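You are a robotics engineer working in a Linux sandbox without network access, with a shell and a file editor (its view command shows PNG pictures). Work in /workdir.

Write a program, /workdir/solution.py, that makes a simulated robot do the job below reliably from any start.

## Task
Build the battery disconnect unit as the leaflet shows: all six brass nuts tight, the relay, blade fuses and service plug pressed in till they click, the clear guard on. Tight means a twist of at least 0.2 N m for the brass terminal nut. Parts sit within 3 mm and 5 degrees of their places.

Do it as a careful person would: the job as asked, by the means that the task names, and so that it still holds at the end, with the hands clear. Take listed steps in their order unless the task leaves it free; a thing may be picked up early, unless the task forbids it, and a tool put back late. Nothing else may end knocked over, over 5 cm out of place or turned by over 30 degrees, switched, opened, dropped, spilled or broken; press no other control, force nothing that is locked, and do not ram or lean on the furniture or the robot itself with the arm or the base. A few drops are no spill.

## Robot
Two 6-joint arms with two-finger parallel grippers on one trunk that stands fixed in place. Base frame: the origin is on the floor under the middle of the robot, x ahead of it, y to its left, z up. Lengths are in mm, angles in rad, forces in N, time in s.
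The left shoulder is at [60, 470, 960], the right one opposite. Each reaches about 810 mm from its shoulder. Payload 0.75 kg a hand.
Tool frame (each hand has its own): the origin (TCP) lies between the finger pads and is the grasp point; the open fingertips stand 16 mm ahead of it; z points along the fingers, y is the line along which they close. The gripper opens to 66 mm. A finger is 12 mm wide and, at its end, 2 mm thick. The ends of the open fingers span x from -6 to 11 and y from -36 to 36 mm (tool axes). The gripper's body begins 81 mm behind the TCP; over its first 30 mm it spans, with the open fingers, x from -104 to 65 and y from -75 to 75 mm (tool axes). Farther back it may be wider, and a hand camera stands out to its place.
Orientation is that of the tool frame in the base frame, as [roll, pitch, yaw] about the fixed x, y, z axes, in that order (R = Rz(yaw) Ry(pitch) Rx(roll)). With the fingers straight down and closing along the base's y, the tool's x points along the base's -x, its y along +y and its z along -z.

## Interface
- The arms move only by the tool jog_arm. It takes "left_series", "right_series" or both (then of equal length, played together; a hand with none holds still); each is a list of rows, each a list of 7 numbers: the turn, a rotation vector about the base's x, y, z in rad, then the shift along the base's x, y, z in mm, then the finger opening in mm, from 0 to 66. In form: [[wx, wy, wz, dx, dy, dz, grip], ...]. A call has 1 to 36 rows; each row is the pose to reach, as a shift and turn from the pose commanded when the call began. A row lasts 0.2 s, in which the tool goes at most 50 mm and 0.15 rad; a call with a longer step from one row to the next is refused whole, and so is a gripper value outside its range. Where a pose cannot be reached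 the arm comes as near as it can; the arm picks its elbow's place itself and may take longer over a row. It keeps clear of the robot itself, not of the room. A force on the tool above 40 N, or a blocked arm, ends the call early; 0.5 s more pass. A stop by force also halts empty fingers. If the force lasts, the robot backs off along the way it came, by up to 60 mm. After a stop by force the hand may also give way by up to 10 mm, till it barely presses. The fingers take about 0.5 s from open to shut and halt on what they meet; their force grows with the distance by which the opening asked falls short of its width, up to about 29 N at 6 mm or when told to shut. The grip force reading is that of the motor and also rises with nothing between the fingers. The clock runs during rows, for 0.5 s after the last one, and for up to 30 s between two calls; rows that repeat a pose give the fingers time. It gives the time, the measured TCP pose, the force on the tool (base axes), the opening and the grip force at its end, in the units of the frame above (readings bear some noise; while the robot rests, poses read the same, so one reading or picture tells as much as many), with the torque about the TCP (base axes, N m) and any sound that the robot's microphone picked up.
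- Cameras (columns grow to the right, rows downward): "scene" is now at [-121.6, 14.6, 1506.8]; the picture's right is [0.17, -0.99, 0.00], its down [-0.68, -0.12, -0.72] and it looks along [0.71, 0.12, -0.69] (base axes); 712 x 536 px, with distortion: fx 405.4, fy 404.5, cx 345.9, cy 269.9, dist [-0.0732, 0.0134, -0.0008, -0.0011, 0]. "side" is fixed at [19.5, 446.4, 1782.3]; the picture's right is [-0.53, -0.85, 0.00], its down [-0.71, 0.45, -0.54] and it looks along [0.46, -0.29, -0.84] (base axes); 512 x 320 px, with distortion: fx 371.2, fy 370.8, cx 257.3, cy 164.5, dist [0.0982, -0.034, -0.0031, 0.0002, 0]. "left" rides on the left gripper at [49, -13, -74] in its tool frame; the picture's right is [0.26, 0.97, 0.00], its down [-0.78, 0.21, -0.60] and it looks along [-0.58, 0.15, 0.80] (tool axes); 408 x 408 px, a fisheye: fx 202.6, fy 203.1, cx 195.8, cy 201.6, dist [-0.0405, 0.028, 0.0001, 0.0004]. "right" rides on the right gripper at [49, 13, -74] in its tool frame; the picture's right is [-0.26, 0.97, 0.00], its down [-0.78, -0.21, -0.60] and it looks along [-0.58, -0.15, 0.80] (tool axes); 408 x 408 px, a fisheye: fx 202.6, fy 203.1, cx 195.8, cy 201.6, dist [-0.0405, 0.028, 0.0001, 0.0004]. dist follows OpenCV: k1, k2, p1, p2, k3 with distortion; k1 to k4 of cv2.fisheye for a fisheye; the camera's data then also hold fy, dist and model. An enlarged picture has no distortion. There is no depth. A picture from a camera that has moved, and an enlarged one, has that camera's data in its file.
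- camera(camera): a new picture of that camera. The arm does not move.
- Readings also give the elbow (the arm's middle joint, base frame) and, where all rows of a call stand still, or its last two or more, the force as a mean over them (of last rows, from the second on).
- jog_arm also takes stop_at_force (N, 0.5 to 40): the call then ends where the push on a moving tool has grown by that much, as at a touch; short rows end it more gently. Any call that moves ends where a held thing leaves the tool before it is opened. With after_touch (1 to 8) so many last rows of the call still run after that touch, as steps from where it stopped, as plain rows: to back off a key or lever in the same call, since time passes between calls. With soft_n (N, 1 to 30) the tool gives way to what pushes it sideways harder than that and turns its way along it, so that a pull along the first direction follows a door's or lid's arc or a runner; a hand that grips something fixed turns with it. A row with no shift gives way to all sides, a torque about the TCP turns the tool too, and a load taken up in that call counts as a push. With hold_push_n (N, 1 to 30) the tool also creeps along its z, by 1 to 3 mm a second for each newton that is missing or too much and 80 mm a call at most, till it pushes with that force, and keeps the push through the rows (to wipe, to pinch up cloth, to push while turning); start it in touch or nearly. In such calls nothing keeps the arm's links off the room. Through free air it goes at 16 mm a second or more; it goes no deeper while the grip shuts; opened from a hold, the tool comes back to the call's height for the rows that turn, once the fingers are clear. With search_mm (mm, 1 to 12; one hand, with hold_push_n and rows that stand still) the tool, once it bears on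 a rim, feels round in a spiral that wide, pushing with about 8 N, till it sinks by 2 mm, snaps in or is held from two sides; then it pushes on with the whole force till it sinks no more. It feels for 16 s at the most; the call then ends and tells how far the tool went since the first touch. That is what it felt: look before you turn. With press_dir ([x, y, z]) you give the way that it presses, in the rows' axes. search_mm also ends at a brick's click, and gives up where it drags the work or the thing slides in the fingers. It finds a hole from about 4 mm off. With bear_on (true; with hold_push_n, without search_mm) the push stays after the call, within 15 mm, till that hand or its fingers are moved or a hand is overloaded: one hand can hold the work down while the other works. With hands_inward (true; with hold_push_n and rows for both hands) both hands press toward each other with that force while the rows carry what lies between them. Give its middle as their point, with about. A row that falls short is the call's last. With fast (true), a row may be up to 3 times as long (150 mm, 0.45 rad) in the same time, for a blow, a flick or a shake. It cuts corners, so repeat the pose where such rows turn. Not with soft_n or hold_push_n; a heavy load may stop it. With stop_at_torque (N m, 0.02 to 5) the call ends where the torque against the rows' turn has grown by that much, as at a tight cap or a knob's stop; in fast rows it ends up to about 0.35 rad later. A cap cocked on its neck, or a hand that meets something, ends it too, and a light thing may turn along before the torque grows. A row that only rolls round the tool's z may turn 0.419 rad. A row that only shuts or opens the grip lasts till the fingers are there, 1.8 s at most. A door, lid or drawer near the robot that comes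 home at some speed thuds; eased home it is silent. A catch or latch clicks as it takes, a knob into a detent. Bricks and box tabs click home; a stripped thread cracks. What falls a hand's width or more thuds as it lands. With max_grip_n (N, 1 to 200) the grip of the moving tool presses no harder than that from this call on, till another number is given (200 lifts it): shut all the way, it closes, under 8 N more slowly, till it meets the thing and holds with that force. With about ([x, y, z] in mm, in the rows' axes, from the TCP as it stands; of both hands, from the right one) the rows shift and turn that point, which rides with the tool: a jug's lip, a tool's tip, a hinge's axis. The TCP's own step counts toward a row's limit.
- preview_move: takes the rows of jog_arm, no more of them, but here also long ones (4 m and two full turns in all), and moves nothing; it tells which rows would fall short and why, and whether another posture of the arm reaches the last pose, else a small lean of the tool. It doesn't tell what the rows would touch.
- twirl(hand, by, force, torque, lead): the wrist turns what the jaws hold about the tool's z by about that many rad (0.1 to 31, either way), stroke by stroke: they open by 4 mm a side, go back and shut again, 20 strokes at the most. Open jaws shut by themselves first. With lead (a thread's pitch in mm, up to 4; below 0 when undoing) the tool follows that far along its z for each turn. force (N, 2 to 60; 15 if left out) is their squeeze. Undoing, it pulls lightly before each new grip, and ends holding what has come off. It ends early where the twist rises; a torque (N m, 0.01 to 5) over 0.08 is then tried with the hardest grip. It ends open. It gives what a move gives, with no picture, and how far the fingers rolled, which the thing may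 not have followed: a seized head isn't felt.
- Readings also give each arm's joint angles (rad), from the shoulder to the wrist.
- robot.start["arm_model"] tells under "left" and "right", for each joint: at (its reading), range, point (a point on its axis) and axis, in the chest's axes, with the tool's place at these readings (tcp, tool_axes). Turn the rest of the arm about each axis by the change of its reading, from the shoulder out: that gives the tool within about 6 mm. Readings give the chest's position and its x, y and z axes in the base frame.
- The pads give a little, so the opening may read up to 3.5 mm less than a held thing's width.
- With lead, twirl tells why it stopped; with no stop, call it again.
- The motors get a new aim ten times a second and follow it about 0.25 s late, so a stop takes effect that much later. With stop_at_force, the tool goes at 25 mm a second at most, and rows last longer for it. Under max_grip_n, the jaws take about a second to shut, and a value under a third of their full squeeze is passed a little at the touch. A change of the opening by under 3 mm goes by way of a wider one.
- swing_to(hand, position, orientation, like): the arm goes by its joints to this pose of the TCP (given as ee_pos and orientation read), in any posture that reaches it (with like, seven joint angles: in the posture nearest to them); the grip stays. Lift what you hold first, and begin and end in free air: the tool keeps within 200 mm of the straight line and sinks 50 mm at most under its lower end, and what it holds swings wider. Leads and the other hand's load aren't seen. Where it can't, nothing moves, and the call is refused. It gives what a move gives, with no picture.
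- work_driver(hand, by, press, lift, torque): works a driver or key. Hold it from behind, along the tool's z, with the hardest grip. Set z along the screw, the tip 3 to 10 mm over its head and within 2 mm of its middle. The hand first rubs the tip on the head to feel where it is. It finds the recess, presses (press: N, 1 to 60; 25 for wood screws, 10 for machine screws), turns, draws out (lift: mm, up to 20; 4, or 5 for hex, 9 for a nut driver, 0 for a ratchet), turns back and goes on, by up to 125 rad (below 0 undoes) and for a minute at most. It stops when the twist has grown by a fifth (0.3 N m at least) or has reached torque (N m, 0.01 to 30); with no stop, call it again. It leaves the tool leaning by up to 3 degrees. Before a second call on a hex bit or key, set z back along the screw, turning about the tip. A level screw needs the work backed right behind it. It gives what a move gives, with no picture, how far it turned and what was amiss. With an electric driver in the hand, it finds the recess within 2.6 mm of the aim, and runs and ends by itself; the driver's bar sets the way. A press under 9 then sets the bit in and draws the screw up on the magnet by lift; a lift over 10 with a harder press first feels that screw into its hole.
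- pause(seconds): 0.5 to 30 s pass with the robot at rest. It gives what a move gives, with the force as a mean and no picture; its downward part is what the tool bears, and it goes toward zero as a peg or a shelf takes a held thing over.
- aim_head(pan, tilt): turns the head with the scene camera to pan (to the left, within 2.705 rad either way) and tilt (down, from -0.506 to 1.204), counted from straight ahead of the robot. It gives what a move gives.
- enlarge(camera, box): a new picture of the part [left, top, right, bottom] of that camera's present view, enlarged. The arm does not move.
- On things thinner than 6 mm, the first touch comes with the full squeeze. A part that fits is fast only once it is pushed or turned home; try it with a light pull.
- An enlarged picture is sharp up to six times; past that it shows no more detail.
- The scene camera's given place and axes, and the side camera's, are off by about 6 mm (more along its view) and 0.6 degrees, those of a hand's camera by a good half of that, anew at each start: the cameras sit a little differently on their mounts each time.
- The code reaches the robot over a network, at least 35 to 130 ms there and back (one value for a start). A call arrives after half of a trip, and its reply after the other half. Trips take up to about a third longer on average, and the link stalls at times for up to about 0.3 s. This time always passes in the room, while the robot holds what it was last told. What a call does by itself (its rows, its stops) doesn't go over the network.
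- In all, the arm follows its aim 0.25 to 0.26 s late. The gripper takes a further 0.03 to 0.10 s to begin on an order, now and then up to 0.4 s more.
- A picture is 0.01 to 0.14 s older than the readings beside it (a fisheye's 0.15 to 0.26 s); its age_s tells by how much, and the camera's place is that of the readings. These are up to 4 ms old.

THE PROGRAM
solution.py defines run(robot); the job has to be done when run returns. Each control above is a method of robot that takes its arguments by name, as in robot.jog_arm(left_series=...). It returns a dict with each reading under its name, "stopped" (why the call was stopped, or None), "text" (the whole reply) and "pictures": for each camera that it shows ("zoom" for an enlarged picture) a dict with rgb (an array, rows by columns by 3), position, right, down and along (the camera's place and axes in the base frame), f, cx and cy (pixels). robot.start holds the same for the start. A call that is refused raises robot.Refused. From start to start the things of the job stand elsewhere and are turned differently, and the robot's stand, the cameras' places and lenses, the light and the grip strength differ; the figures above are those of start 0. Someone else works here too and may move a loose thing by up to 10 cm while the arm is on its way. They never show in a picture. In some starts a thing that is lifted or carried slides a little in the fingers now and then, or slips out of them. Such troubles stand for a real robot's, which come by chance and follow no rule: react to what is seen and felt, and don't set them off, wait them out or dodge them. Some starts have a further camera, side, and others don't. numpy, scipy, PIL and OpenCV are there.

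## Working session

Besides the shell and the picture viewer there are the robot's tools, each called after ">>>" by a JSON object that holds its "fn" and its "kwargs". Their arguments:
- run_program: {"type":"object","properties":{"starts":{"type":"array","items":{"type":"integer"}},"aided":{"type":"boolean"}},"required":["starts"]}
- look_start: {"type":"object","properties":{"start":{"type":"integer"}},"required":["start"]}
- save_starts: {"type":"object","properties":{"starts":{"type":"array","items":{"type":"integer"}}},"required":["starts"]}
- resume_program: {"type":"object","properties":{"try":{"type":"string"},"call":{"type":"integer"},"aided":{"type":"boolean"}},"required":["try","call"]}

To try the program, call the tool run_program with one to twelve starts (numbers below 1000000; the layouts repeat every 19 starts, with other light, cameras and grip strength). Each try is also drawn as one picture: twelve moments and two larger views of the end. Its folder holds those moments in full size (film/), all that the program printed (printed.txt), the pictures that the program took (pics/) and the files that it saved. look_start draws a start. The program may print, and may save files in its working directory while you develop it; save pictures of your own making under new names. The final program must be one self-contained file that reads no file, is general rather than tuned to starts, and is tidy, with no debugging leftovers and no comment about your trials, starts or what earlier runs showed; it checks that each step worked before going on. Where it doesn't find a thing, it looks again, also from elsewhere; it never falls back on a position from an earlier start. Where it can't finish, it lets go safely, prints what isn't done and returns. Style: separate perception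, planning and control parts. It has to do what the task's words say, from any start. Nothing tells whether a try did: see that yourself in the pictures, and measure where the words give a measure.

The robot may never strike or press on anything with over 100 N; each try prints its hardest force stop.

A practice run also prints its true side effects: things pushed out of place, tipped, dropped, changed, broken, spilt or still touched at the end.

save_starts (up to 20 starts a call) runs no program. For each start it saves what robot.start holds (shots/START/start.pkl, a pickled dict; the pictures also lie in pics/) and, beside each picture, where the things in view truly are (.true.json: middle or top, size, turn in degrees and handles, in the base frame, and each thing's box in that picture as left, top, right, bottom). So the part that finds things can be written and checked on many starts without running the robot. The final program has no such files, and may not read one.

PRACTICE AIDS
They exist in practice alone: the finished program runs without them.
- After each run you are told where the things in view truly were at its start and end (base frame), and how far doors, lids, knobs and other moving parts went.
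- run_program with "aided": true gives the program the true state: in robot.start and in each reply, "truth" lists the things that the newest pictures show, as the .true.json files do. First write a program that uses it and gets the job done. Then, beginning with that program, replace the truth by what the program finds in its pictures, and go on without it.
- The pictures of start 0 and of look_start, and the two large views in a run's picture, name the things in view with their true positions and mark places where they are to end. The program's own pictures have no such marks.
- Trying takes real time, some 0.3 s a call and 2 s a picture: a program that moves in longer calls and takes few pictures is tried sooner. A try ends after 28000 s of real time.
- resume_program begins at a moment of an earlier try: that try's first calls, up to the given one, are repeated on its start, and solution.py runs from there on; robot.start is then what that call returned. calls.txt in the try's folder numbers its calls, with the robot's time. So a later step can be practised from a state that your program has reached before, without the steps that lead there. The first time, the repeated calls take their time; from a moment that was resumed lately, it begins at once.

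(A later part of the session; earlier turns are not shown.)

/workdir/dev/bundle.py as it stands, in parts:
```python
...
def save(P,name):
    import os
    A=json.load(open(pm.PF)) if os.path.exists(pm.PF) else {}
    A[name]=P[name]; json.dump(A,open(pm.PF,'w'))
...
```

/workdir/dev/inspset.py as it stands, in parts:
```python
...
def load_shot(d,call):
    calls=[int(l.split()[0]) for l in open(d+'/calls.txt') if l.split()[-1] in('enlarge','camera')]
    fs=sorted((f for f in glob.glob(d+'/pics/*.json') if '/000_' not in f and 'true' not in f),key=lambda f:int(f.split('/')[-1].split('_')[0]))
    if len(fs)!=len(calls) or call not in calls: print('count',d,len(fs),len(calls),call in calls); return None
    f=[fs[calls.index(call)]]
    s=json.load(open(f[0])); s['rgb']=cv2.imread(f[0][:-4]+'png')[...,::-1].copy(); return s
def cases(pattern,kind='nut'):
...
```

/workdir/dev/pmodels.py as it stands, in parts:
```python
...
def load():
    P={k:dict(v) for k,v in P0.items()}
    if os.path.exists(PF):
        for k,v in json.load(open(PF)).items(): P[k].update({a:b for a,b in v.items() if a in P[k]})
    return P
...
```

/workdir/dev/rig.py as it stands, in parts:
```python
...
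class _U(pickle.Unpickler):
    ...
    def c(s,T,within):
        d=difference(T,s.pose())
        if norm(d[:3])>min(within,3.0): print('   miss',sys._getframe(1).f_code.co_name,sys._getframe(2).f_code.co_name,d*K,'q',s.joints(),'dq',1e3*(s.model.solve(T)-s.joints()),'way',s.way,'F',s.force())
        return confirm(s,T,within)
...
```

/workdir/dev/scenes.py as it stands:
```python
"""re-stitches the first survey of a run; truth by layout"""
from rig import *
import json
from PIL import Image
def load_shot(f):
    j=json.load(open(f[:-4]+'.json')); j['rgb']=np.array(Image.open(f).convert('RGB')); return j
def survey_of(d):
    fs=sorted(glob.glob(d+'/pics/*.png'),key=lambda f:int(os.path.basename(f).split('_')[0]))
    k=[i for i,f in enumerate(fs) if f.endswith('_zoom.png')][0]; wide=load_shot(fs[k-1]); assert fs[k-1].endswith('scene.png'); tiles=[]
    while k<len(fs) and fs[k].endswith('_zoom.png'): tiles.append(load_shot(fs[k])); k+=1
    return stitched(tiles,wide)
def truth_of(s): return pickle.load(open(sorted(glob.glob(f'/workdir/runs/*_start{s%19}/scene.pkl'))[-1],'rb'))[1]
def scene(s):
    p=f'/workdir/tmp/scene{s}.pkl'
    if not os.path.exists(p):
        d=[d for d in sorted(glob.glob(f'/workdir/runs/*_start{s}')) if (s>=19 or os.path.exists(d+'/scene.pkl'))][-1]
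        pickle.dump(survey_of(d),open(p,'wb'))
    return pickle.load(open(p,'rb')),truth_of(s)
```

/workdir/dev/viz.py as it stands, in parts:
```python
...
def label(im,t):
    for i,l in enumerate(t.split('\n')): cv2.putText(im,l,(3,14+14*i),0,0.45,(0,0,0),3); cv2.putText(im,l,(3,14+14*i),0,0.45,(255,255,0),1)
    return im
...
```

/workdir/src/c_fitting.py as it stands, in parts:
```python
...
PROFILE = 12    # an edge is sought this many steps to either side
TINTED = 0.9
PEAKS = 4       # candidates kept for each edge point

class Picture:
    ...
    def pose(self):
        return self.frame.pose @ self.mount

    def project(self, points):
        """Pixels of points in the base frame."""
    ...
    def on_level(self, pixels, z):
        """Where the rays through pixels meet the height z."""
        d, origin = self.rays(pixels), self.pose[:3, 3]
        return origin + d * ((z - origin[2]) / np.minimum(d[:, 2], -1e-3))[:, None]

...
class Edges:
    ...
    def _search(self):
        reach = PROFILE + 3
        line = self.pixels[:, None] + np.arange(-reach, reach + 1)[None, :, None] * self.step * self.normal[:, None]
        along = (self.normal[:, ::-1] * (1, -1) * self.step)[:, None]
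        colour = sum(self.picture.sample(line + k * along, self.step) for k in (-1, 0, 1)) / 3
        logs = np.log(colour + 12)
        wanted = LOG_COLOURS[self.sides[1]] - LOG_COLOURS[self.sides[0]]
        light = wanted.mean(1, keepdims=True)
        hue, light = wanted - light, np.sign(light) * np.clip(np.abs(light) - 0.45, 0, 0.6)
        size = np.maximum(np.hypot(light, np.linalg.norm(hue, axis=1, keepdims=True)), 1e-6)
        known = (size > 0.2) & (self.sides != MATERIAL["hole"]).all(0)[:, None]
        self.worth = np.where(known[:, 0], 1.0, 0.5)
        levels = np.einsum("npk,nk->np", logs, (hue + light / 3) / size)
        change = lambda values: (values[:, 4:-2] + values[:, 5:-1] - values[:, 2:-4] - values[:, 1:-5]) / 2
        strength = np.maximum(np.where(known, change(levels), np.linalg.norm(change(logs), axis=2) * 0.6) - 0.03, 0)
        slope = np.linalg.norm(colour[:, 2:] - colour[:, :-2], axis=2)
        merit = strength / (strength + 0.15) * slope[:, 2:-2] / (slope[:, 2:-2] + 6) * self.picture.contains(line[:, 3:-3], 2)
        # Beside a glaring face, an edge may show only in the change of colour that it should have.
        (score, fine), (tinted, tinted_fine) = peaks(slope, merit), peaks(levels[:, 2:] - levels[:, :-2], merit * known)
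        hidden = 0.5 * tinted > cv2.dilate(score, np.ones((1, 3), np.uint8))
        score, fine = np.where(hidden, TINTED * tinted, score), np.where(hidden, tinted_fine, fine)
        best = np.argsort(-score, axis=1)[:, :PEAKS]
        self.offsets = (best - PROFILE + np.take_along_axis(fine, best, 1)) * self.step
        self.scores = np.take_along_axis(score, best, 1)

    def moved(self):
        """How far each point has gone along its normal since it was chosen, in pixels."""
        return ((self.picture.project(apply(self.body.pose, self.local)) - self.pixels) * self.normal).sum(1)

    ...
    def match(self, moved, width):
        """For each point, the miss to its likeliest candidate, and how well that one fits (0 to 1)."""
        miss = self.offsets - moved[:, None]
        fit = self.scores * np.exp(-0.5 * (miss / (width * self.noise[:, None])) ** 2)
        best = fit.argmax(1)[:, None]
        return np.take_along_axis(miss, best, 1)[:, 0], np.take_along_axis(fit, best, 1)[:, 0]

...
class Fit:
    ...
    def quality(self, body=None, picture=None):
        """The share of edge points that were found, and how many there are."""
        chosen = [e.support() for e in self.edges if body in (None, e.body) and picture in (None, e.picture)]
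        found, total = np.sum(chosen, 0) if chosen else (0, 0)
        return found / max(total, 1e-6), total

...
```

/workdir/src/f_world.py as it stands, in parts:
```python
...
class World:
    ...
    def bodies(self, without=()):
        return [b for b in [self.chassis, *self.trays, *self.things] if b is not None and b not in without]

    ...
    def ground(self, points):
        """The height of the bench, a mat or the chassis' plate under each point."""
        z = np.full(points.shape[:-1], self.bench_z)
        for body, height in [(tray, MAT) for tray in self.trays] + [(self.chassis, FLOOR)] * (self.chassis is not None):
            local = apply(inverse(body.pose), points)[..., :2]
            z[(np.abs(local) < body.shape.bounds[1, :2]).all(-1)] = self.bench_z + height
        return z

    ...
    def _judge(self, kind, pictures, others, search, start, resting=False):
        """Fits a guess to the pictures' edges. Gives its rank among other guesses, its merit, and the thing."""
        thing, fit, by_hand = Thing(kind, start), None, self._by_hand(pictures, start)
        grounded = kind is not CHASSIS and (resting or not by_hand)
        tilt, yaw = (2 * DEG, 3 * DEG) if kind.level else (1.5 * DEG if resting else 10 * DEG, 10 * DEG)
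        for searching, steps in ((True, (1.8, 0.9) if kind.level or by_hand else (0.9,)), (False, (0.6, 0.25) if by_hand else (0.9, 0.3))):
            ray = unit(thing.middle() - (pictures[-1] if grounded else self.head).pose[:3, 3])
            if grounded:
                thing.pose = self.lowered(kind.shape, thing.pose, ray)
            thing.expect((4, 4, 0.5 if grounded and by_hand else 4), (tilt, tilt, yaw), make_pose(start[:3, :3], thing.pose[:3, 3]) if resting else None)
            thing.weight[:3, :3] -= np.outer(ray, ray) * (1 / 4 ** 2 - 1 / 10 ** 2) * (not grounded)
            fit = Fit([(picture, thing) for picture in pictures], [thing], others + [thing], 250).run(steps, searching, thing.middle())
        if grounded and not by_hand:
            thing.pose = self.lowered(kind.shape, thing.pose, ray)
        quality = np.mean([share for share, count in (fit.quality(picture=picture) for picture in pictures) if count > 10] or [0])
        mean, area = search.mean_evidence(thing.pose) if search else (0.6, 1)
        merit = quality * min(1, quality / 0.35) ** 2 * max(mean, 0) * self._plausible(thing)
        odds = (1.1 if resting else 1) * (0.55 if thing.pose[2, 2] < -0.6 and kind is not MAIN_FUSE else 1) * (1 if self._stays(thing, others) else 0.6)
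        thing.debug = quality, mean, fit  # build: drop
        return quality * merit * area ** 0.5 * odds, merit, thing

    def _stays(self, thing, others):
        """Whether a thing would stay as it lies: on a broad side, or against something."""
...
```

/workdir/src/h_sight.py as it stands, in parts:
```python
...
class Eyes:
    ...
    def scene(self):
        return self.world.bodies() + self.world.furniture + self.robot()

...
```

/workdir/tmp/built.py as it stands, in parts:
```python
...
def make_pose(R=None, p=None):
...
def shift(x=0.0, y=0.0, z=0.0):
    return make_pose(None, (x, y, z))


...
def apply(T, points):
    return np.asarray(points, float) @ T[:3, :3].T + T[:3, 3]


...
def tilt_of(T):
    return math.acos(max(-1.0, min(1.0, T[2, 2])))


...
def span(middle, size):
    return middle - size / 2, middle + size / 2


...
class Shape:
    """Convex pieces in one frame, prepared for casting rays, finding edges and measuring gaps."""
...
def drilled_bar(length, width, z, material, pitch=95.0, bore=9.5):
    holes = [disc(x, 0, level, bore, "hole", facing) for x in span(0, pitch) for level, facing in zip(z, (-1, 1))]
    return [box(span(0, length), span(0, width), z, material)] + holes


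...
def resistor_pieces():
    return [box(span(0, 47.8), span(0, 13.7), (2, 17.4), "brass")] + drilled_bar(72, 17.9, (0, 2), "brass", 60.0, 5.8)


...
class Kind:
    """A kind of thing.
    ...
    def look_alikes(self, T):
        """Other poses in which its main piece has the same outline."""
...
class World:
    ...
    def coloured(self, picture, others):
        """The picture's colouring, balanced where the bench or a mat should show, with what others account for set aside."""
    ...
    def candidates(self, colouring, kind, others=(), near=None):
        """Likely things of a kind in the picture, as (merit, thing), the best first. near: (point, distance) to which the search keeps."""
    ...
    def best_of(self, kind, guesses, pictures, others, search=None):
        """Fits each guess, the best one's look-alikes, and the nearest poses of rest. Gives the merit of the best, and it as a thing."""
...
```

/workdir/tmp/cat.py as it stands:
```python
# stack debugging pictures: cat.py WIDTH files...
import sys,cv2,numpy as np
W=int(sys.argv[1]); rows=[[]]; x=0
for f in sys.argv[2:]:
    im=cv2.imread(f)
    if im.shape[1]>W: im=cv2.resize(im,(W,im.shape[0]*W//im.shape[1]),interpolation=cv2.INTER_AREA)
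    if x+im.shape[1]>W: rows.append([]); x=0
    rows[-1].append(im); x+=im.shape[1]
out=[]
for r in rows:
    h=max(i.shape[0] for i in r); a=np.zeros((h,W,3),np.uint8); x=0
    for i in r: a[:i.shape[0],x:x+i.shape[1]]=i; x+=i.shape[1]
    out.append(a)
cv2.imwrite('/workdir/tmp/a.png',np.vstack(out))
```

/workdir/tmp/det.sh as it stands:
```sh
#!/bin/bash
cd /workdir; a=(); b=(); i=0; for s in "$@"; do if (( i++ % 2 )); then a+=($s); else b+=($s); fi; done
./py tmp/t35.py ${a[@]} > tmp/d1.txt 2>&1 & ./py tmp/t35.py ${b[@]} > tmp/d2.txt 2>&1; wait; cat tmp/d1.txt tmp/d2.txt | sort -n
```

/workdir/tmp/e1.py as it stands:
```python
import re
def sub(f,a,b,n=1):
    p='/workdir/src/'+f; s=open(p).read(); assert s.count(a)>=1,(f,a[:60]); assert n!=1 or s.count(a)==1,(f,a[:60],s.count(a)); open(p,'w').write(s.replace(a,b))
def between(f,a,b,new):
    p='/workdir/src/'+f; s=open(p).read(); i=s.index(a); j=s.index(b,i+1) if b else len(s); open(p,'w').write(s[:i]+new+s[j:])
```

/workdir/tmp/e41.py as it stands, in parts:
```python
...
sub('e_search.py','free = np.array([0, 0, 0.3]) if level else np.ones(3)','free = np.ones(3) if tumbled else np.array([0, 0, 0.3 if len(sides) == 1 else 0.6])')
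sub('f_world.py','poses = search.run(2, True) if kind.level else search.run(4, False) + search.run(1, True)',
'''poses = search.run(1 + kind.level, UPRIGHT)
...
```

```bash
cd /workdir && cat > tmp/ed.py <<'EOF'
from e1 import *
sub('c_fitting.py','TINTED = 0.9\n','')
sub('c_fitting.py','TINTED * tinted','0.9 * tinted')
sub('f_world.py','''        odds = (1.1 if resting else 1) * (0.55 if thing.pose[2, 2] < -0.6 and kind is not MAIN_FUSE else 1) * (1 if self._stays(thing, others) else 0.6)
        thing.debug = quality, mean, fit  # build: drop
        return quality * merit * area ** 0.5 * odds, merit, thing
''','''        odds = (1.15 if resting else 1) * (1 if self._stays(thing, others) else 0.6)
        if by_hand:
            odds *= fit.quality(picture=pictures[-1])[1] ** 0.7
        if thing.pose[2, 2] < -0.6 and kind is not MAIN_FUSE:
            odds *= 0.95 if by_hand else 0.55
        thing.debug = quality, mean, fit  # build: drop
        return quality * merit * area ** 0.5 * odds, merit, thing
''')
EOF
cd tmp && python3 ed.py && cd .. && cat > tmp/n1.py <<'EOF'
from inspset import *
R=[]
for d,call,bad,w,a,q,pic,t,miss in cases('runs/033_start*'):
    W=w.world; T=t.pose
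    if d[-1]=='9' and call>1200: continue
    if miss>9:
        p=pic.on_level(pic.size/2,W.bench_z+16)[0]; T=make_pose(np.eye(3),[p[0],p[1],W.ground(p[None])[0]])
    others=[b for b in W.bodies([t])]+W.furniture+a.bodies(q,40)
    if abs(T[2,2])<.6: continue
    res=[W._judge(NUT,[pic],others,None,G) for G in [T]+NUT.look_alikes(T)]
    up=max([r for r in res if r[2].pose[2,2]>0],key=lambda r:r[0]); dn=max([r for r in res if r[2].pose[2,2]<0],key=lambda r:r[0])
    R.append((dn[0]/max(up[0],1e-9),up[2].debug[0],dn[2].debug[0],d[-1],call))
R.sort()
for r in R[-12:]: print(np.array(r[:3]),r[3:])
print(np.percentile([r[0] for r in R],[10,50,80]))
EOF
./py tmp/n1.py; grep -h -B6 "slipped" runs/03[0-5]_start*/printed.txt | grep -v "shows\|chassis q" | cut -c1-150 | head -60
```

```text
[0.61 0.48 0.34] ('5', 845)
[0.61 0.57 0.37] ('6', 410)
[0.61 0.5  0.35] ('5', 863)
[0.63 0.51 0.35] ('5', 827)
[0.66 0.52 0.37] ('6', 374)
[0.69 0.51 0.37] ('6', 338)
[0.81 0.53 0.42] ('4', 78)
[0.97 0.28 0.3 ] ('1', 93)
[1.11 0.58 0.53] ('3', 100)
[1.14 0.53 0.46] ('3', 103)
[1.21 0.63 0.58] ('3', 642)
[2.04 0.39 0.37] ('5', 77)
[0.1  0.44 0.54]
[303 459s c51 f49] plan 2.0 (True, 'right')
[306 465s c52 f50] take contactor right off 0.7 0.2 tilt 30 up 0.0
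   at grasp [ 0.46 -0.92 -0.35 -0.21 -0.11  0.25] width 42.2 41.4 29.4
   held q 0.54 [-0.48  0.47  0.3  -0.37 -0.32  0.29]
   ! 313 jog_arm None stopped in row 8 (right hand): the held thing left the tool; the commanded pose is now the measured one
Trouble: the contactor slipped from the right hand.
--
   gone: guard
[703 971s c79 f137] plan 2.1 (True, 'left')
[706 978s c80 f138] take guard left off 0.5 0.1 tilt 37 up 0.0
   at grasp [-1.38 -0.36  0.24  0.05  0.05 -0.19] width 17.8 16 28.4
Trouble: the guard slipped from the left hand.
--
   at grasp [-0.83 -0.29 -0.52 -0.31  0.12  0.08] width 28.4 28.7 26.1
   held q 0.48 [-1.05 -0.12  1.63  0.73  0.57  0.45]
   held q 0.49 [-0.02 -0.21 -0.02  0.54 -0.08  0.32]
   left q 0.51 [ 0.72  0.4  -1.7   3.22 -1.15  1.01]
[115 177s c33 f9] take main fuse right off 2.4 1.0 tilt 46 up 0.0
   at grasp [-0.51  0.3  -0.72  0.15  0.16  0.15] width 25.3 25.8 25.7
Trouble: the main fuse slipped from the right hand.
--
[280 429s c49 f45] plan 3.0 (True, 'right')
[283 434s c49 f46] take current sensor right off 0.4 1.7 tilt 24 up 0.0
   at grasp [-0.36 -0.38 -0.1  -0.04 -0.21 -0.16] width 38.7 39.4 33.1
   held q 0.59 [-0.19  0.    0.07  0.16 -0.89 -0.13]
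   ! 289 jog_arm None stopped in row 21 (right hand): the held thing left the tool; the commanded pose is now the measured one
Trouble: the current sensor slipped from the right hand.
--
   held q 0.50 [-0.04 -0.14  0.59  2.11  1.15 -1.22]
   left q 0.18 [-0.13 -1.05 -0.68 -0.07 -2.79 -0.51]
[744 1365s c55 f79] did not fit
[744 1365s c55 f79] plan 1.6 (True, 'left')
[747 1374s c55 f80] take nut left off 0.3 2.5 tilt 29 up 0.0
   at grasp [ 0.28  0.25 -0.59  0.11  0.2   0.04] width 24.5 26.8 32.8
Trouble: the nut slipped from the left hand.
--
[304 603s c12 f25] plan 2.0 (True, 'right')
[307 609s c12 f26] take contactor right off 0.4 0.8 tilt 30 up 0.0
   at grasp [-0.77 -0.45 -0.83 -0.33  0.03  0.31] width 41.7 41.4 28.8
   miss glide back_off [ 0.99 -0.05  7.08  0.26 -0.75  0.05] q [ 0.2   0.73  1.36  0.44  0.6  -0.73] dq [ -1.26 -14.37   5.61   6.5   -3.59  -7.59] wa
   held q 0.53 [ 0.06  0.81  0.49 -0.95 -0.15  0.28]
   ! 313 jog_arm None stopped in row 8 (right hand): the held thing left the tool; the commanded pose is now the measured one
Trouble: the contactor slipped from the right hand.
--
[1001 1864s c71 f92] == front left nut
[1002 1864s c72 f93] plan 0.1 (True, 'left')
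   miss glide travel [-1.88 -1.22 -2.74  0.09  0.52 -0.21] q [-0.58 -0.35  2.05  0.    1.43 -0.59] dq [-5.22  3.85  6.13 -3.69 -1.6  -1.13] way [-1. -
[1006 1876s c72 f94] take nut left off 1.0 0.4 tilt 6 up 0.0
   at grasp [-1.2  -0.06  0.29 -0.37 -0.12  0.5 ] width 24.4 26.8 29.1
Trouble: the nut slipped from the left hand.
--
[73 133s c28 f0] calibrated 9 [1.42 0.43 0.41 0.42 0.51 0.31 0.34 0.22 0.45]
[74 138s c28 f0] == chassis
[76 145s c30 f1] take nut right off 0.6 2.7 tilt 22 up 0.0
   at grasp [-0.13  0.22 -0.38  0.06 -0.1   0.  ] width 24.2 26.8 32.9
   held q 0.68 [ 0.41  0.15  0.44 -1.69 -0.81 -3.52]
   ! 81 jog_arm None stopped in row 12 (right hand): the held thing left the tool; the commanded pose is now the measured one
Trouble: the nut slipped from the right hand.
--
[198 312s c40 f26] plan 2.0 (True, 'right')
```

```bash
cd /workdir && cp tmp/d1.txt tmp/d1_old.txt; cp tmp/d2.txt tmp/d2_old.txt; time tmp/det.sh $(seq 0 18) | cut -c1-220
```

```text
0 19 missing [] ['nut@[466. 530.] t9 d11 t8']
1 16 missing [] []
2 14 missing [] []
3 17 missing [] ['blue blade fuse@[ 381. -170.] t76 d5 t87']
4 14 missing [] []
5 12 missing [] []
6 13 missing [] []
7 15 missing [] ['green blade fuse@[ 347. -306.] t88 d1 t77']
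8 12 missing [] []
9 15 missing [] []
10 13 missing [] []
11 14 missing [] ['blue blade fuse@[342.  43.] t103 d12 t87']
12 13 missing [] []
13 14 missing [] ['blue blade fuse@[ 305. -200.] t120 d6 t94']
14 11 missing [] []
15 16 missing [] ['service plug@[ 531. -143.] t54 d5 t1']
16 13 missing [] []
17 15 missing [] ['blue blade fuse@[ 410. -442.] t114 d8 t91']
18 15 missing [] []
real	2m22.463s
user	4m35.635s
sys	0m2.007s
```

```bash
cd /workdir && cat tmp/d1_old.txt tmp/d2_old.txt | sort -n | grep -v "\[\] \[\]" | cut -c1-200; cat tmp/t35.py; cat > tmp/n2.py <<'EOF'
from inspset import *
want={('5',77),('1',93),('4',78),('9',100),('4',654)}
ims=[]
for d,call,bad,w,a,q,pic,t,miss in cases('runs/033_start*'):
    if (d[-1],call) not in want: continue
    W=w.world; T=t.pose
    others=[b for b in W.bodies([t])]+W.furniture+a.bodies(q,40)
    t0=time.time(); C=W.candidates(W.coloured(pic,others),NUT,others,(pic.on_level(pic.size/2,W.bench_z+16)[0],40)); print(d,call,[('%.2f'%m,'%.2f %.2f'%th.debug[:2],th.pose[2,2].round(2)) for m,th in C],time.time()-t0)
    merit,th=W.best_of(NUT,[T]+[c[1].pose for c in C[:1]],[pic],others); fit=th.debug[2]; e=fit.edges[0]; m,f=e.match(e.moved(),2.0)
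    k=280/pic.size[0]; im=cv2.resize(pic.rgb,None,fx=k,fy=k,interpolation=cv2.INTER_AREA)
    for p,ff in zip(pic.project(apply(th.pose,e.local))*k,f): cv2.circle(im,tuple(p.astype(int)),1,(0,255,0) if ff>.3 else (0,160,255) if ff>.1 else (255,0,255),-1)
    ims.append(label(im,f'{d[-1]} {call} {th.debug[0]:.2f} up {th.pose[2,2]:.2f}'))
cv2.imwrite('tmp/a.png',np.hstack(ims[:5])[...,::-1])
EOF
./py tmp/n2.py
```

```text
0 20 missing [] ['nut@[466. 530.] t9 d11 t9']
3 17 missing [] ['green blade fuse@[ 316. -230.] t56 d4 t69']
7 15 missing [] ['green blade fuse@[ 347. -306.] t88 d1 t77']
11 15 missing [] ['blue blade fuse@[342.  43.] t103 d11 t86']
13 15 missing [] ['blue blade fuse@[ 305. -200.] t120 d6 t94']
15 16 missing [] ['service plug@[ 531. -143.] t54 d5 t0']
from scenes import *
NAME={'contactor':CONTACTOR,'main fuse':MAIN_FUSE,'current sensor':SENSOR,'barrier plate':BARRIER,'precharge resistor':RESISTOR,'clear touch guard':GUARD,'brass terminal nut':NUT,'precharge relay':RELAY,'yellow blade fuse':BLADE_FUSES[0]}
KINDS={k.name:k for k in PARTS}
for s in map(int,sys.argv[1:]):
    z,th=scene(s); pic=Picture(z); w=World(); t=time.process_time()
    C=[]; cand=w.candidates
    def spy(*a,**k):
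        r=cand(*a,**k); C.extend(r); return r
    w.lay_out(pic); w.candidates=spy; w.find(pic,PARTS)
    c=[t for t in th if 'chassis' in t['name']][0]; A=make_pose(rot_z(c['yaw']*DEG),[*c['centre'][:2],740])@inverse(w.chassis.pose)
    d=pickle.load(open(f'tmp/ref/det{s%19}.pkl','rb')); B=make_pose(rot_z(c['yaw']*DEG),[*c['centre'][:2],740])@inverse(d['chassis'])
    T=[(NAME[x['name']],np.array(x['centre'],float),x['tilt']) for x in th if x['name'] in NAME]
    T+=[(KINDS[k],apply(B@P,KINDS[k].shape.middle),tilt_of(P)/DEG) for k,P in d['things'] if KINDS[k] in (PLUG,*BLADE_FUSES[1:])]
    bad=[]
    for kind,p,tilt in T:
        e=[(norm(apply(A,b.middle())-p),tilt_of(b.pose)/DEG) for b in w.of_kind(kind)]; e=min(e) if e else (999,0)
        if e[0]>(17 if kind is SENSOR else 8) or (abs(e[1]-tilt)>10 and kind is not MAIN_FUSE): bad.append(f"{kind.name}@{p[:2].round()} t{tilt:.0f} d{e[0]:.0f} t{e[1]:.0f}")
    print(s,round(time.process_time()-t),'missing',[k.name for k in PARTS if len(w.of_kind(k))<k.count],bad,flush=True)
    S=[(t.kind.name,m,*t.debug[:2],min([norm(apply(A,t.middle())-p) for k,p,_ in T if k is t.kind] or [999]),t in w.things,apply(A,t.middle())) for m,t in C]
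    ims=[label(overlay(pic,[b],w.bodies(),200),f'{s} {b.kind.name[:9]} {b.round}\nq {b.debug[0]:.2f} m {b.debug[1]:.2f} t {tilt_of(b.pose)/DEG:.0f}') for b in sorted(w.things,key=lambda b:PARTS.index(b.kind))]
    pickle.dump(dict(stats=S,ims=ims,things=[(b.kind.name,b.pose) for b in sorted(w.things,key=lambda b:PARTS.index(b.kind))],head=pic.frame.pose,chassis=w.chassis.pose,trays=[t.pose for t in w.trays],bench=w.bench,bench_z=w.bench_z),open(f'tmp/det{s}.pkl','wb'))
runs/033_start1 93 [('0.48', '0.59 0.81', np.float64(1.0))] 0.39296388626098633
runs/033_start4 78 [('0.48', '0.63 0.76', np.float64(1.0))] 0.2394864559173584
runs/033_start4 654 [('0.36', '0.62 0.59', np.float64(-0.03))] 0.28438663482666016
runs/033_start5 77 [('0.50', '0.59 0.85', np.float64(1.0))] 0.22279977798461914
runs/033_start9 100 [('0.41', '0.53 0.77', np.float64(0.64))] 0.1995840072631836
```

View /workdir/tmp/a.png

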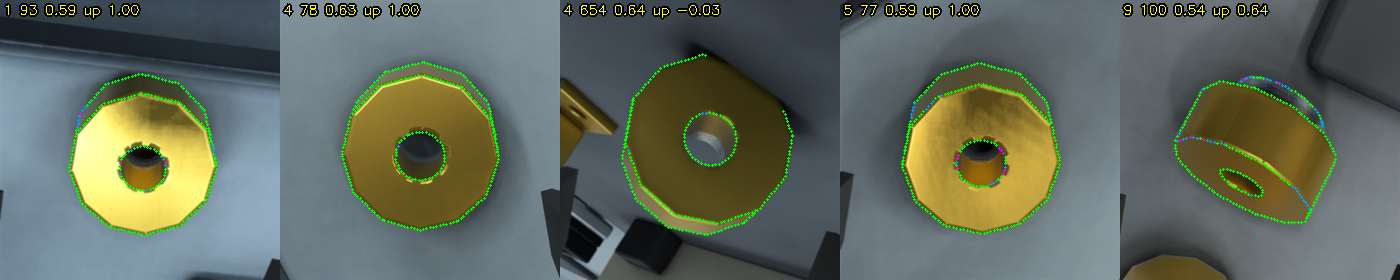

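```bash
cd /workdir && for s in 0 2; do awk '/== relay/,/== yellow/' runs/033_start$s/printed.txt | grep -v "shows\|miss \|chassis q\|enter [1-4]" | cut -c1-150 | head -48; echo; done
```

```text
[1953 3073s c126 f167] == relay
[1954 3073s c126 f168] plan 12.2 (False, 'right')
[1957 3084s c127 f169] take relay right off 1.1 0.8 tilt 46 up 0.0
   at grasp [-0.59 -0.07 -0.13 -0.03 -0.04 -0.09] width 27.0 27.7 29.1
   held q 0.61 [ 0.03 -0.25 -0.47  0.47 -0.1   0.33]
   held q 0.54 [ 0.22  0.07 -0.14  0.13  0.1   0.1 ]
   left q 0.60 [ 0.06 -0.05 -0.61 -0.66  0.06  0.1 ]
[1967 3100s c127 f172] plan 3.7 (True, 'right')
[1970 3104s c127 f173] take relay right off 0.7 0.8 tilt 37 up 0.0
   at grasp [-0.72 -0.02 -0.44 -0.17  0.02  0.2 ] width 27.1 27.7 29.1
   held q 0.72 [ 0.07 -0.36 -0.81  0.28  0.06  0.57]
   held q 0.81 [-0.02  0.41 -0.17 -0.47 -0.21 -0.39]
   aim [ 0.47  0.04  0.16 -0.88 -0.11  0.15] [0.47 0.1  0.08]
   enter 0 10.8 [-2.9   3.51 11.33  0.63  0.71 -0.22] [2.4 0.9 5.7]
   enter 5 10.8 [-0.76  0.8  11.3   0.32  0.61 -0.49] [5.8 5.6 8.7]
   held q 0.82 [-0.5   0.12 -0.49  0.01 -0.87 -0.22]
   aim [ 0.74  0.04  0.21 -0.47  0.11  0.12] [0.66 0.17 0.15]
   enter 0 10.8 [-1.85  2.8  11.39  0.44  0.56  0.15] [-12.  -15.    8.2]
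   enter 5 10.8 [-1.61  0.89 11.23  0.09  0.8  -0.46] [6.4 7.8 8.8]
   held q 0.80 [-0.3   0.06 -0.07 -0.01 -0.45 -0.16]
   aim [ 0.37  0.09  0.15 -0.49 -0.06  0.22] [0.3  0.15 0.06]
   enter 0 10.8 [-2.47  2.29 11.35  0.37  0.21 -0.3 ] [-10.8 -13.5   7.9]
   enter 5 10.8 [-0.45 -0.6  11.15  0.11  0.34 -0.  ] [ -7.9 -10.6  10.2]
Trouble: the relay did not go in.
[2015 3172s c129 f180] trouble
   held q 0.80 [-0.28  0.03 -0.29  0.17 -0.48 -0.16]
   held q 0.71 [ 0.67 -1.    1.45  1.07  2.04  0.8 ]
   left q 0.75 [ 0.41 -1.48 -0.84 -0.2   0.17  0.15]
[2048 3189s c132 f186] plan 3.6 (True, 'right')
[2051 3197s c133 f187] take relay right off 0.7 89.5 tilt 45 up 0.0
[2051 3197s c133 f187] plan 3.6 (True, 'right')
[2053 3203s c133 f188] take relay right off 0.3 89.8 tilt 45 up 0.0
[2053 3203s c133 f188] plan 3.6 (True, 'right')
[2056 3208s c134 f189] take relay right off 0.3 89.8 tilt 45 up 0.0
[2056 3208s c134 f189] plan 3.6 (True, 'right')
[2058 3215s c134 f190] take relay right off 0.3 0.2 tilt 45 up 0.0
   at grasp [-0.52  0.37 -1.05 -0.09  0.19  0.06] width 26.8 27.7 29.6
   held q 0.51 [ 0.06 -0.06  0.36  0.12 -0.31 -0.06]
   held q 0.70 [ 0.25 -0.06 -0.23  0.09  0.05  0.03]
   aim [ 0.34 -0.35  0.25  0.82 -0.21  0.48] [ 0.54 -0.04 -0.03]
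   enter 0 10.8 [ 0.62 -0.02  7.74  0.03 -0.07  0.05] [-0.2 -1.6  7.2]
   press 0 [-0.44  0.73  5.97  0.15  0.18  0.18] [-18.8 -22.7  11.5] []
   ! 2075 jog_arm snap None
   press 6 [-0.1   0.03  0.06 -0.12  0.08 -0.39] [-5.  -4.6 13.2] ['snap']
[2078 3244s c135 f193] == resistor
[2079 3244s c135 f194] plan 0.0 (True, 'left')
[2083 3253s c136 f195] take resistor left off 0.8 5.4 tilt 2 up 0.0
   at grasp [ 0.55 -0.58  0.01  0.18  0.12  0.02] width 15.2 13.7 28.8

[877 1448s c68 f102] == relay
[878 1448s c68 f103] plan 0.4 (True, 'right')
[881 1458s c69 f104] take relay right off 0.4 0.4 tilt 15 up 0.0
   at grasp [-0.13  0.22  0.41  0.21  0.03 -0.1 ] width 26.7 27.7 29.3
   held q 0.75 [ 0.66  0.23 -0.07 -0.13  0.54  0.19]
   held q 0.81 [-0.02  0.05  0.03 -0.02  0.05 -0.07]
   aim [ 0.49  0.09  0.03 -0.45  0.11  0.08] [ 0.14 -0.14 -0.75]
   enter 0 10.8 [-2.08  0.83 10.99  0.41  0.42  0.05] [ 0.8  1.  11. ]
   enter 5 10.8 [-0.73 -0.3  11.12  0.08  0.19  0.03] [-1.3 -0.7  9.6]
   held q 0.81 [ 0.06  0.23 -0.7   0.   -0.28 -0.06]
   aim [ 0.37  0.05  0.11 -0.43  0.53  0.16] [ 0.03 -0.04 -0.57]
   enter 0 10.8 [-2.14  1.28 10.94  0.22  0.58 -0.07] [ 2.3  5.6 11.2]
   enter 5 10.8 [-1.4   0.56 10.91  0.28  0.58 -0.09] [ 3.9  4.4 10.6]
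   held q 0.80 [-0.05 -0.05 -0.56  0.36 -0.32 -0.01]
   aim [ 0.25  0.09  0.14 -0.45  0.18  0.05] [-0.14 -0.22 -0.61]
   enter 0 10.8 [-1.75  0.23 11.13  0.18  0.49 -0.13] [-0.7 -1.2 10.7]
   enter 5 10.8 [-0.81 -0.06 10.64  0.08  0.27  0.02] [ 1.3  2.4 11.1]
Trouble: the relay did not go in.
[919 1528s c70 f111] trouble
   held q 0.79 [ 0.03  0.16 -0.65  0.08 -0.29 -0.03]
   held q 0.76 [-0.04  0.03 -0.09  0.   -0.02  0.01]
   left q 0.80 [-0.18  0.03 -0.08  0.29 -0.07 -0.02]
[952 1544s c73 f117] plan 0.4 (True, 'right')
[955 1551s c74 f118] take relay right off 1.1 2.1 tilt 15 up 0.0
   at grasp [-0.93  0.21 -0.6  -0.13  0.21 -0.18] width 27.1 27.7 28.6
   held q 0.72 [ 0.71  0.19 -0.65 -0.06  1.12  0.07]
   held q 0.80 [-0.    0.11 -0.12 -0.06  0.   -0.09]
   aim [ 0.27  0.07  0.2  -0.48  0.52  0.23] [-0.02 -0.16 -0.36]
   enter 0 10.8 [-1.55  0.75 10.88  0.27  0.53 -0.14] [ 2.9  4.9 11.5]
   enter 5 10.8 [-1.   -0.25 10.87  0.27  0.36 -0.03] [ 1.6  3.1 11.6]
   held q 0.80 [-0.01 -0.05 -0.6   0.43 -0.24 -0.05]
   aim [ 0.53 -0.12 -0.86 -0.42  0.44  0.19] [ 0.27 -0.29 -1.42]
   enter 0 10.8 [-2.06  1.55 11.87  0.32  0.56 -0.25] [ 3.8  5.3 12.6]
   enter 5 10.8 [-1.32 -0.07 12.01  0.15  0.68  0.01] [ 1.6  3.8 11.7]
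   held q 0.80 [-0.03 -0.02 -0.61  0.41 -0.28 -0.07]
   aim [ 0.49  0.09  0.24 -0.4   0.17  0.05] [ 0.09 -0.22 -0.52]
   enter 0 10.8 [-1.58  0.78 10.93  0.3   0.37 -0.03] [ 2.3  1.6 10.7]
   enter 5 10.8 [-1.37 -0.11 10.79  0.02  0.49  0.04] [ 5.  10.1 11.4]
Trouble: the relay did not go in.
[994 1620s c75 f125] trouble
   held q 0.81 [ 0.05  0.22 -0.71  0.09 -0.26 -0.08]
   held q 0.76 [-0.07 -0.08  0.09  0.06 -0.01  0.06]
   left q 0.80 [-0.27  0.04  0.18  0.17 -0.03 -0.02]
[1026 1635s c78 f131] plan 0.5 (True, 'right')
[1029 1642s c79 f132] take relay right off 0.2 89.9 tilt 15 up 0.0
[1029 1642s c79 f132] plan 0.5 (True, 'right')
[1032 1646s c79 f133] take relay right off 0.5 0.2 tilt 15 up 0.0
   at grasp [ 0.48  0.26  0.59  0.15 -0.16 -0.06] width 27.0 27.7 29.4
```

```bash
cd /workdir && ./py tmp/cat.py 1400 runs/033_start0/f169* runs/033_start0/f174* runs/033_start2/f104* runs/033_start2/f105*; python3 - <<'EOF'
from PIL import Image
im=Image.open('/workdir/tmp/a.png'); w,h=im.size; a=im.crop((0,0,720,h//2)); b=im.crop((0,h//2,720,h)); o=Image.new('RGB',(1440,h//2)); o.paste(a,(0,0)); o.paste(b,(720,0)); o.save('/workdir/tmp/a.png')
EOF
for s in 0 2; do awk '/== resistor/,/== yellow/' runs/033_start$s/printed.txt | grep -v "shows\|miss \|chassis q\|enter [1-4]" | cut -c1-150 | head -14; echo; done
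```

```text
[2078 3244s c135 f193] == resistor
[2079 3244s c135 f194] plan 0.0 (True, 'left')
[2083 3253s c136 f195] take resistor left off 0.8 5.4 tilt 2 up 0.0
   at grasp [ 0.55 -0.58  0.01  0.18  0.12  0.02] width 15.2 13.7 28.8
   held q 0.43 [-1.54  1.48  2.58 -1.15  0.59 -0.37]
   held q 0.47 [ 1.48 -1.22 -2.52  1.82 -0.69  0.1 ]
   aim [ 0.01  0.36 -1.07 -0.06 -0.35 -0.18] [ 0.01  0.43 -1.  ]
   enter 0 10.4 [ 2.14  2.57 11.46  0.22 -0.18  0.13] [-1.8  0.6 14.7]
   press 2 [ 0.24  0.18  0.74 -0.   -0.05 -0.22] [-4.6  3.7  8.1] []
   left q 0.52 [-0.54 -0.13  1.11 -0.3   1.18 -0.43]
[2107 3284s c137 f199] seated resistor True [ 0.32 -0.15  2.03] lean 1.4 []
[2107 3284s c137 f199] == yellow blade fuse

[1052 1679s c80 f136] == resistor
[1053 1679s c80 f137] plan 4.7 (False, 'right')
[1056 1684s c80 f138] take resistor right off 3.0 1.1 tilt 2 up 0.0
   at grasp [ 0.07  0.83 -0.27  0.03 -0.08  0.06] width 16.3 13.7 29.5
   held q 0.47 [ 0.82  0.31 -2.11 -0.72  1.38  0.64]
   held q 0.49 [ 0.32 -0.12 -2.04  0.18 -0.81 -0.16]
   left q 0.46 [ 3.54  0.11 -0.39  0.05 -2.54  0.25]
[1069 1700s c81 f141] plan 1.7 (True, 'right')
[1072 1702s c81 f142] take resistor right off 1.8 1.2 tilt 30 up 0.0
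   at grasp [-0.12 -0.2  -0.34 -0.04 -0.08 -0.03] width 16.7 13.7 29.0
Trouble: the fingers did not close on the resistor.
[1075 1707s c81 f142] trouble
[1099 1713s c84 f145] plan 1.9 (True, 'right')
[1102 1720s c84 f146] take resistor right off 0.9 0.9 tilt 30 up 0.0
```

View /workdir/tmp/a.png

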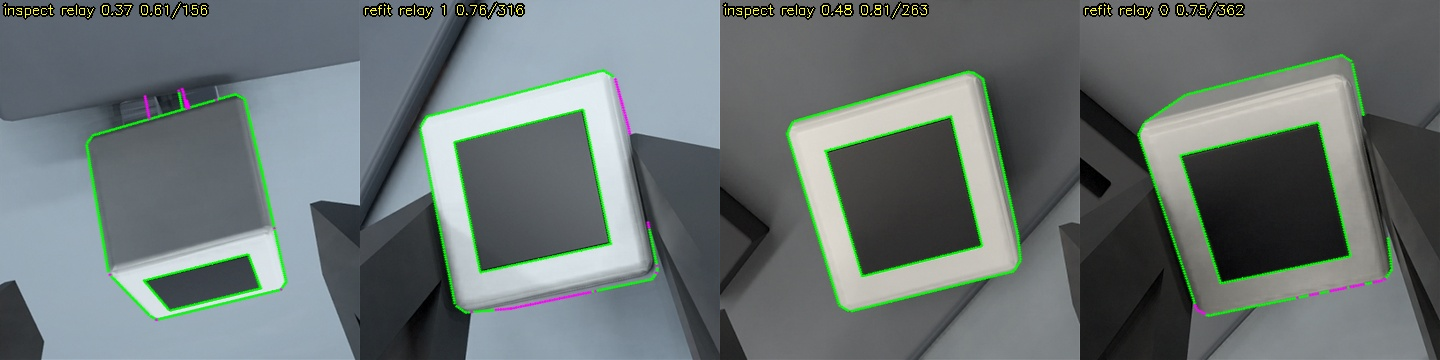

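```bash
cd /workdir && ./py tmp/cat.py 1400 runs/033_start0/f195* runs/033_start0/f196* runs/033_start0/f199* runs/033_start2/f138* runs/033_start2/f139* runs/033_start2/f142*; python3 - <<'EOF'
from PIL import Image
im=Image.open('/workdir/tmp/a.png'); w,h=im.size; a=im.crop((0,0,720,h//2)); b=im.crop((0,h//2,720,h)); o=Image.new('RGB',(1440,h//2)); o.paste(a,(0,0)); o.paste(b,(720,0)); o.save('/workdir/tmp/a.png')
EOF
grep -h -A1 "take resistor" runs/033_start*/printed.txt | grep -o "tilt.*\|width.*" | tr '\n' ' '; grep -h "seated resistor" runs/033_start*/printed.txt; python3 -c "
import json,glob
for t in json.load(open(glob.glob('/workdir/shots/0/pics/*scene.true.json')[0]))['things']:
    if 'resis' in t['name']: print(t)"
```

```text
tilt 18 up 0.0 width 46.8 47.8 29.4 tilt 21 up 0.0 width 16.7 13.7 29.2 tilt 22 up 0.0 tilt 2 up 0.0 width 15.2 13.7 28.8 tilt 21 up 0.0 width 46.9 47.8 29.0 tilt 3 up 0.0 width 14.8 13.7 29.8 tilt 2 up 0.0 width 16.3 13.7 29.5 tilt 30 up 0.0 width 16.7 13.7 29.0 tilt 30 up 0.0 width 14.7 13.7 29.3 tilt 2 up 0.0 width 14.9 13.7 33.1 tilt 15 up 0.0 width 14.9 13.7 26.2 tilt 3 up 0.0 width 15.3 13.7 25.9 tilt 15 up 0.0 width 14.7 13.7 32.3 tilt 3 up 0.0 width 14.8 13.7 20.8 tilt 1 up 0.0 width 15.2 13.7 21.6 tilt 23 up 2.0 tilt 14 up 0.0 tilt 22 up 0.0 width 46.9 47.8 32.8 tilt 15 up 0.0 width 14.8 13.7 33.0 tilt 15 up 0.0 width 15.4 13.7 21.8 tilt 15 up 0.0 width 15.3 13.7 22.0 [2107 3284s c137 f199] seated resistor True [ 0.32 -0.15  2.03] lean 1.4 []
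[1414 2632s c88 f142] seated resistor True [ 0.22 -1.06  0.73] lean 0.9 []
[1125 1748s c85 f151] seated resistor True [0.51 0.39 2.  ] lean 1.2 []
[994 1622s c77 f119] seated resistor True [1.04 0.83 0.84] lean 3.0 []
[965 1654s c80 f124] seated resistor True [0.14 0.75 0.46] lean 3.0 []
{'name': 'precharge resistor', 'centre': [428.0, -198.0, 757.0], 'size': [72.0, 18.0, 18.0], 'yaw': -83.0, 'tilt': 0, 'foot_top_z': [748.0, 766.0], 'box': [468, 349, 502, 361]}
```

View /workdir/tmp/a.png

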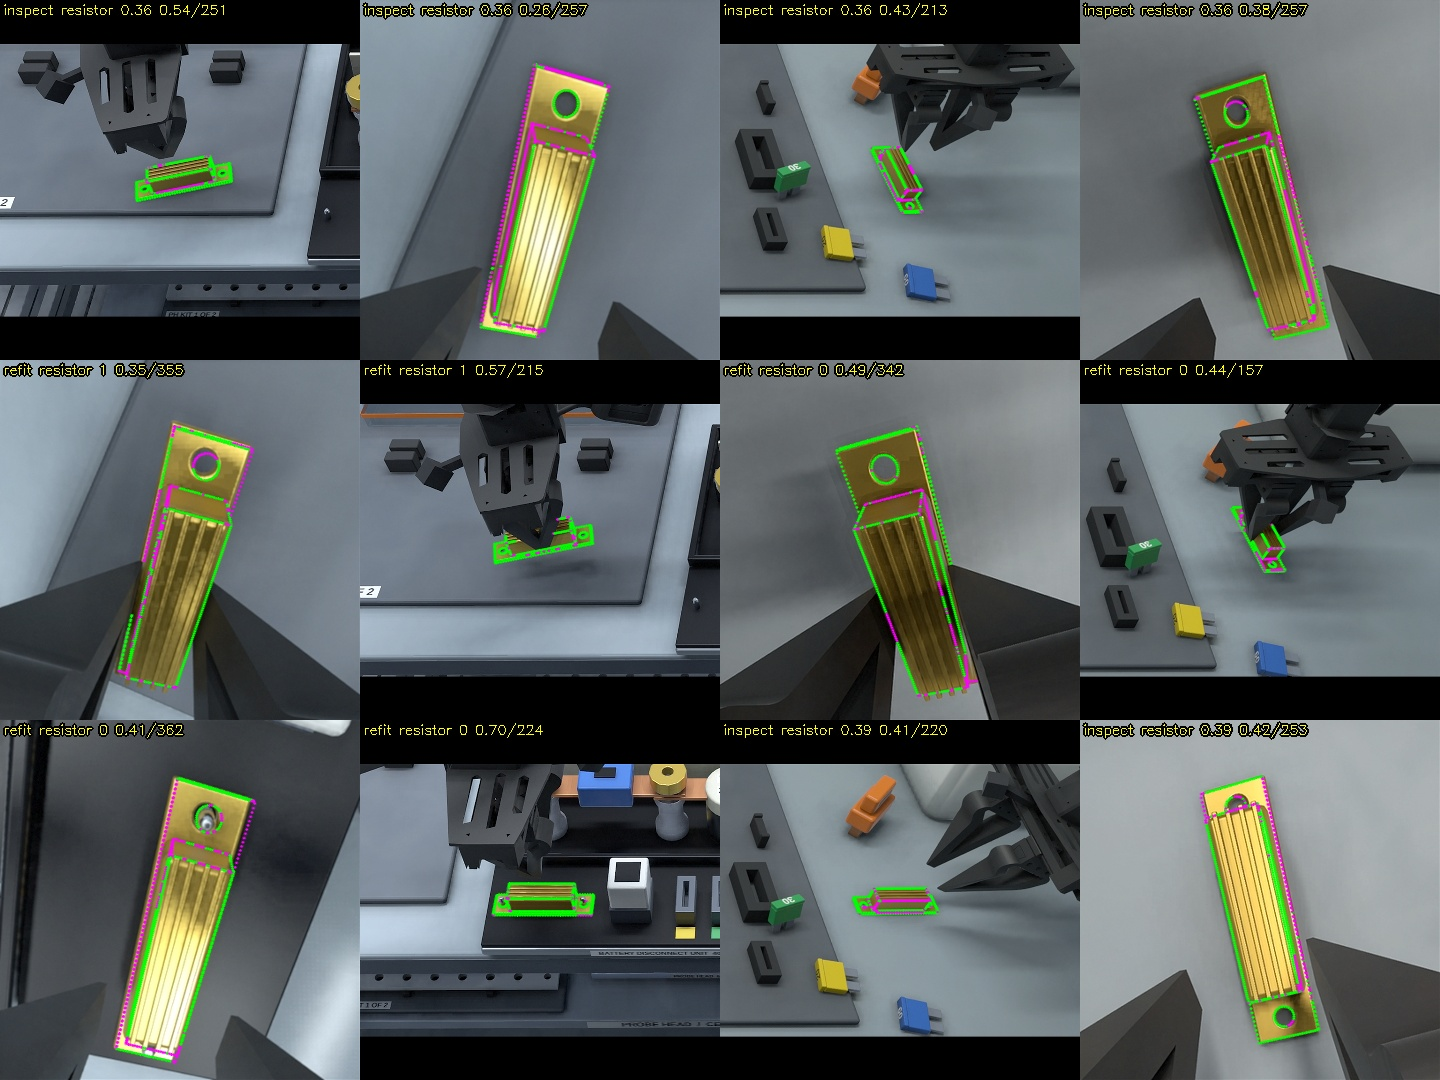

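```bash
cd /workdir && cat > tmp/n3.py <<'EOF'
from inspset import *
C=[c for c in cases('runs/033_start*','resistor') if c[-1]<9]
def score(w=15.8,top=16,fin=18,pitch=4.0,t=1.4,L=47.8,fl=47.8,base=2,edges=True,bore=5.8,bw=17.9):
    P=[box(span(0,L),span(0,w),(base,top),'brass')]+drilled_bar(72,bw,(0,base),'brass',60.,bore)
    if fin: P+=[box(span(0,fl),span(y*pitch,t),(top,fin),'brass',edges=edges) for y in (-1.5,-.5,.5,1.5)]
    K=Kind('r',resistor_pieces()); K.shape=Shape(P); r=[]
    for d,call,bad,wk,a,q,pic,th,miss in C:
        W=wk.world; others=[b for b in W.bodies([th])]+W.furniture+a.bodies(q,40)
        res=[W._judge(K,[pic],others,None,th.pose@shift(y=dy)) for dy in (-1.5,0,1.5)]; b=max(res,key=lambda r:r[2].debug[0])[2]
        r.append((b.debug[0],apply(b.pose,K.shape.hull)[:,2].min()-W.ground(b.pose[None,:3,3])[0],tilt_of(b.pose)/DEG))
    r=np.array(r); return 'q %.3f min %.2f z %s tilt %s'%(r[:,0].mean(),r[:,0].min(),r[:,1].round(1),r[:,2].round())
print(len(C))
for kw in [dict(w=13.7,top=17.4,fin=0),dict(fin=0),dict(edges=False),{},dict(top=15,fin=18),dict(top=17),dict(pitch=3.6),dict(t=1.0),dict(t=2.0),dict(fl=46),dict(w=15.4)]: print(kw,score(**kw))
EOF
./py tmp/n3.py
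```

```text
4
{'w': 13.7, 'top': 17.4, 'fin': 0} q 0.513 min 0.47 z [-0.  -0.3  1.1  0.5] tilt [2. 1. 2. 2.]
{'fin': 0} q 0.486 min 0.45 z [ 0.1 -0.4  2.8  1.1] tilt [2. 2. 6. 3.]
{'edges': False} q 0.482 min 0.45 z [ 0.  -0.3  3.1  1.1] tilt [2. 2. 7. 3.]
{} q 0.444 min 0.43 z [ 0.1 -0.6  1.4  1.5] tilt [3. 1. 8. 5.]
{'top': 15, 'fin': 18} q 0.438 min 0.39 z [ 0.1 -1.5  0.6  2.2] tilt [3. 2. 1. 6.]
{'top': 17} q 0.458 min 0.43 z [-0.3 -1.6  3.1  1.6] tilt [3. 1. 6. 5.]
{'pitch': 3.6} q 0.487 min 0.43 z [-0.3 -1.6  0.9  0.7] tilt [1. 1. 1. 1.]
{'t': 1.0} q 0.485 min 0.43 z [ 0.1 -0.7  0.4  0.2] tilt [2. 1. 0. 1.]
{'t': 2.0} q 0.423 min 0.41 z [-0.1 -1.4  1.9  1.1] tilt [2. 1. 5. 5.]
{'fl': 46} q 0.448 min 0.42 z [-0.  -1.4  3.2  1. ] tilt [3. 1. 7. 4.]
{'w': 15.4} q 0.447 min 0.42 z [ 0.5 -3.5  3.   0.7] tilt [3. 3. 7. 1.]
```

```bash
cd /workdir && cat > tmp/n2.py <<'EOF'
from inspset import *
ims=[]
for d,call,bad,w,a,q,pic,t,miss in cases('runs/033_start*','resistor'):
    if miss>9: continue
    for k in (0,4):
        s=load_shot(d,call+k) if k==0 else None
        for j in range(3,8):
            if s is None and k:
                try: s=load_shot(d,call+j)
                except Exception: pass
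        if s: ims.append(cv2.resize((255*(s['rgb']/255.)**.7).astype(np.uint8),(480,480),interpolation=cv2.INTER_CUBIC))
cv2.imwrite('tmp/a.png',np.hstack(ims[1:6:2])[...,::-1])
EOF
./py tmp/n2.py >/dev/null
```

```text
(no output)
```

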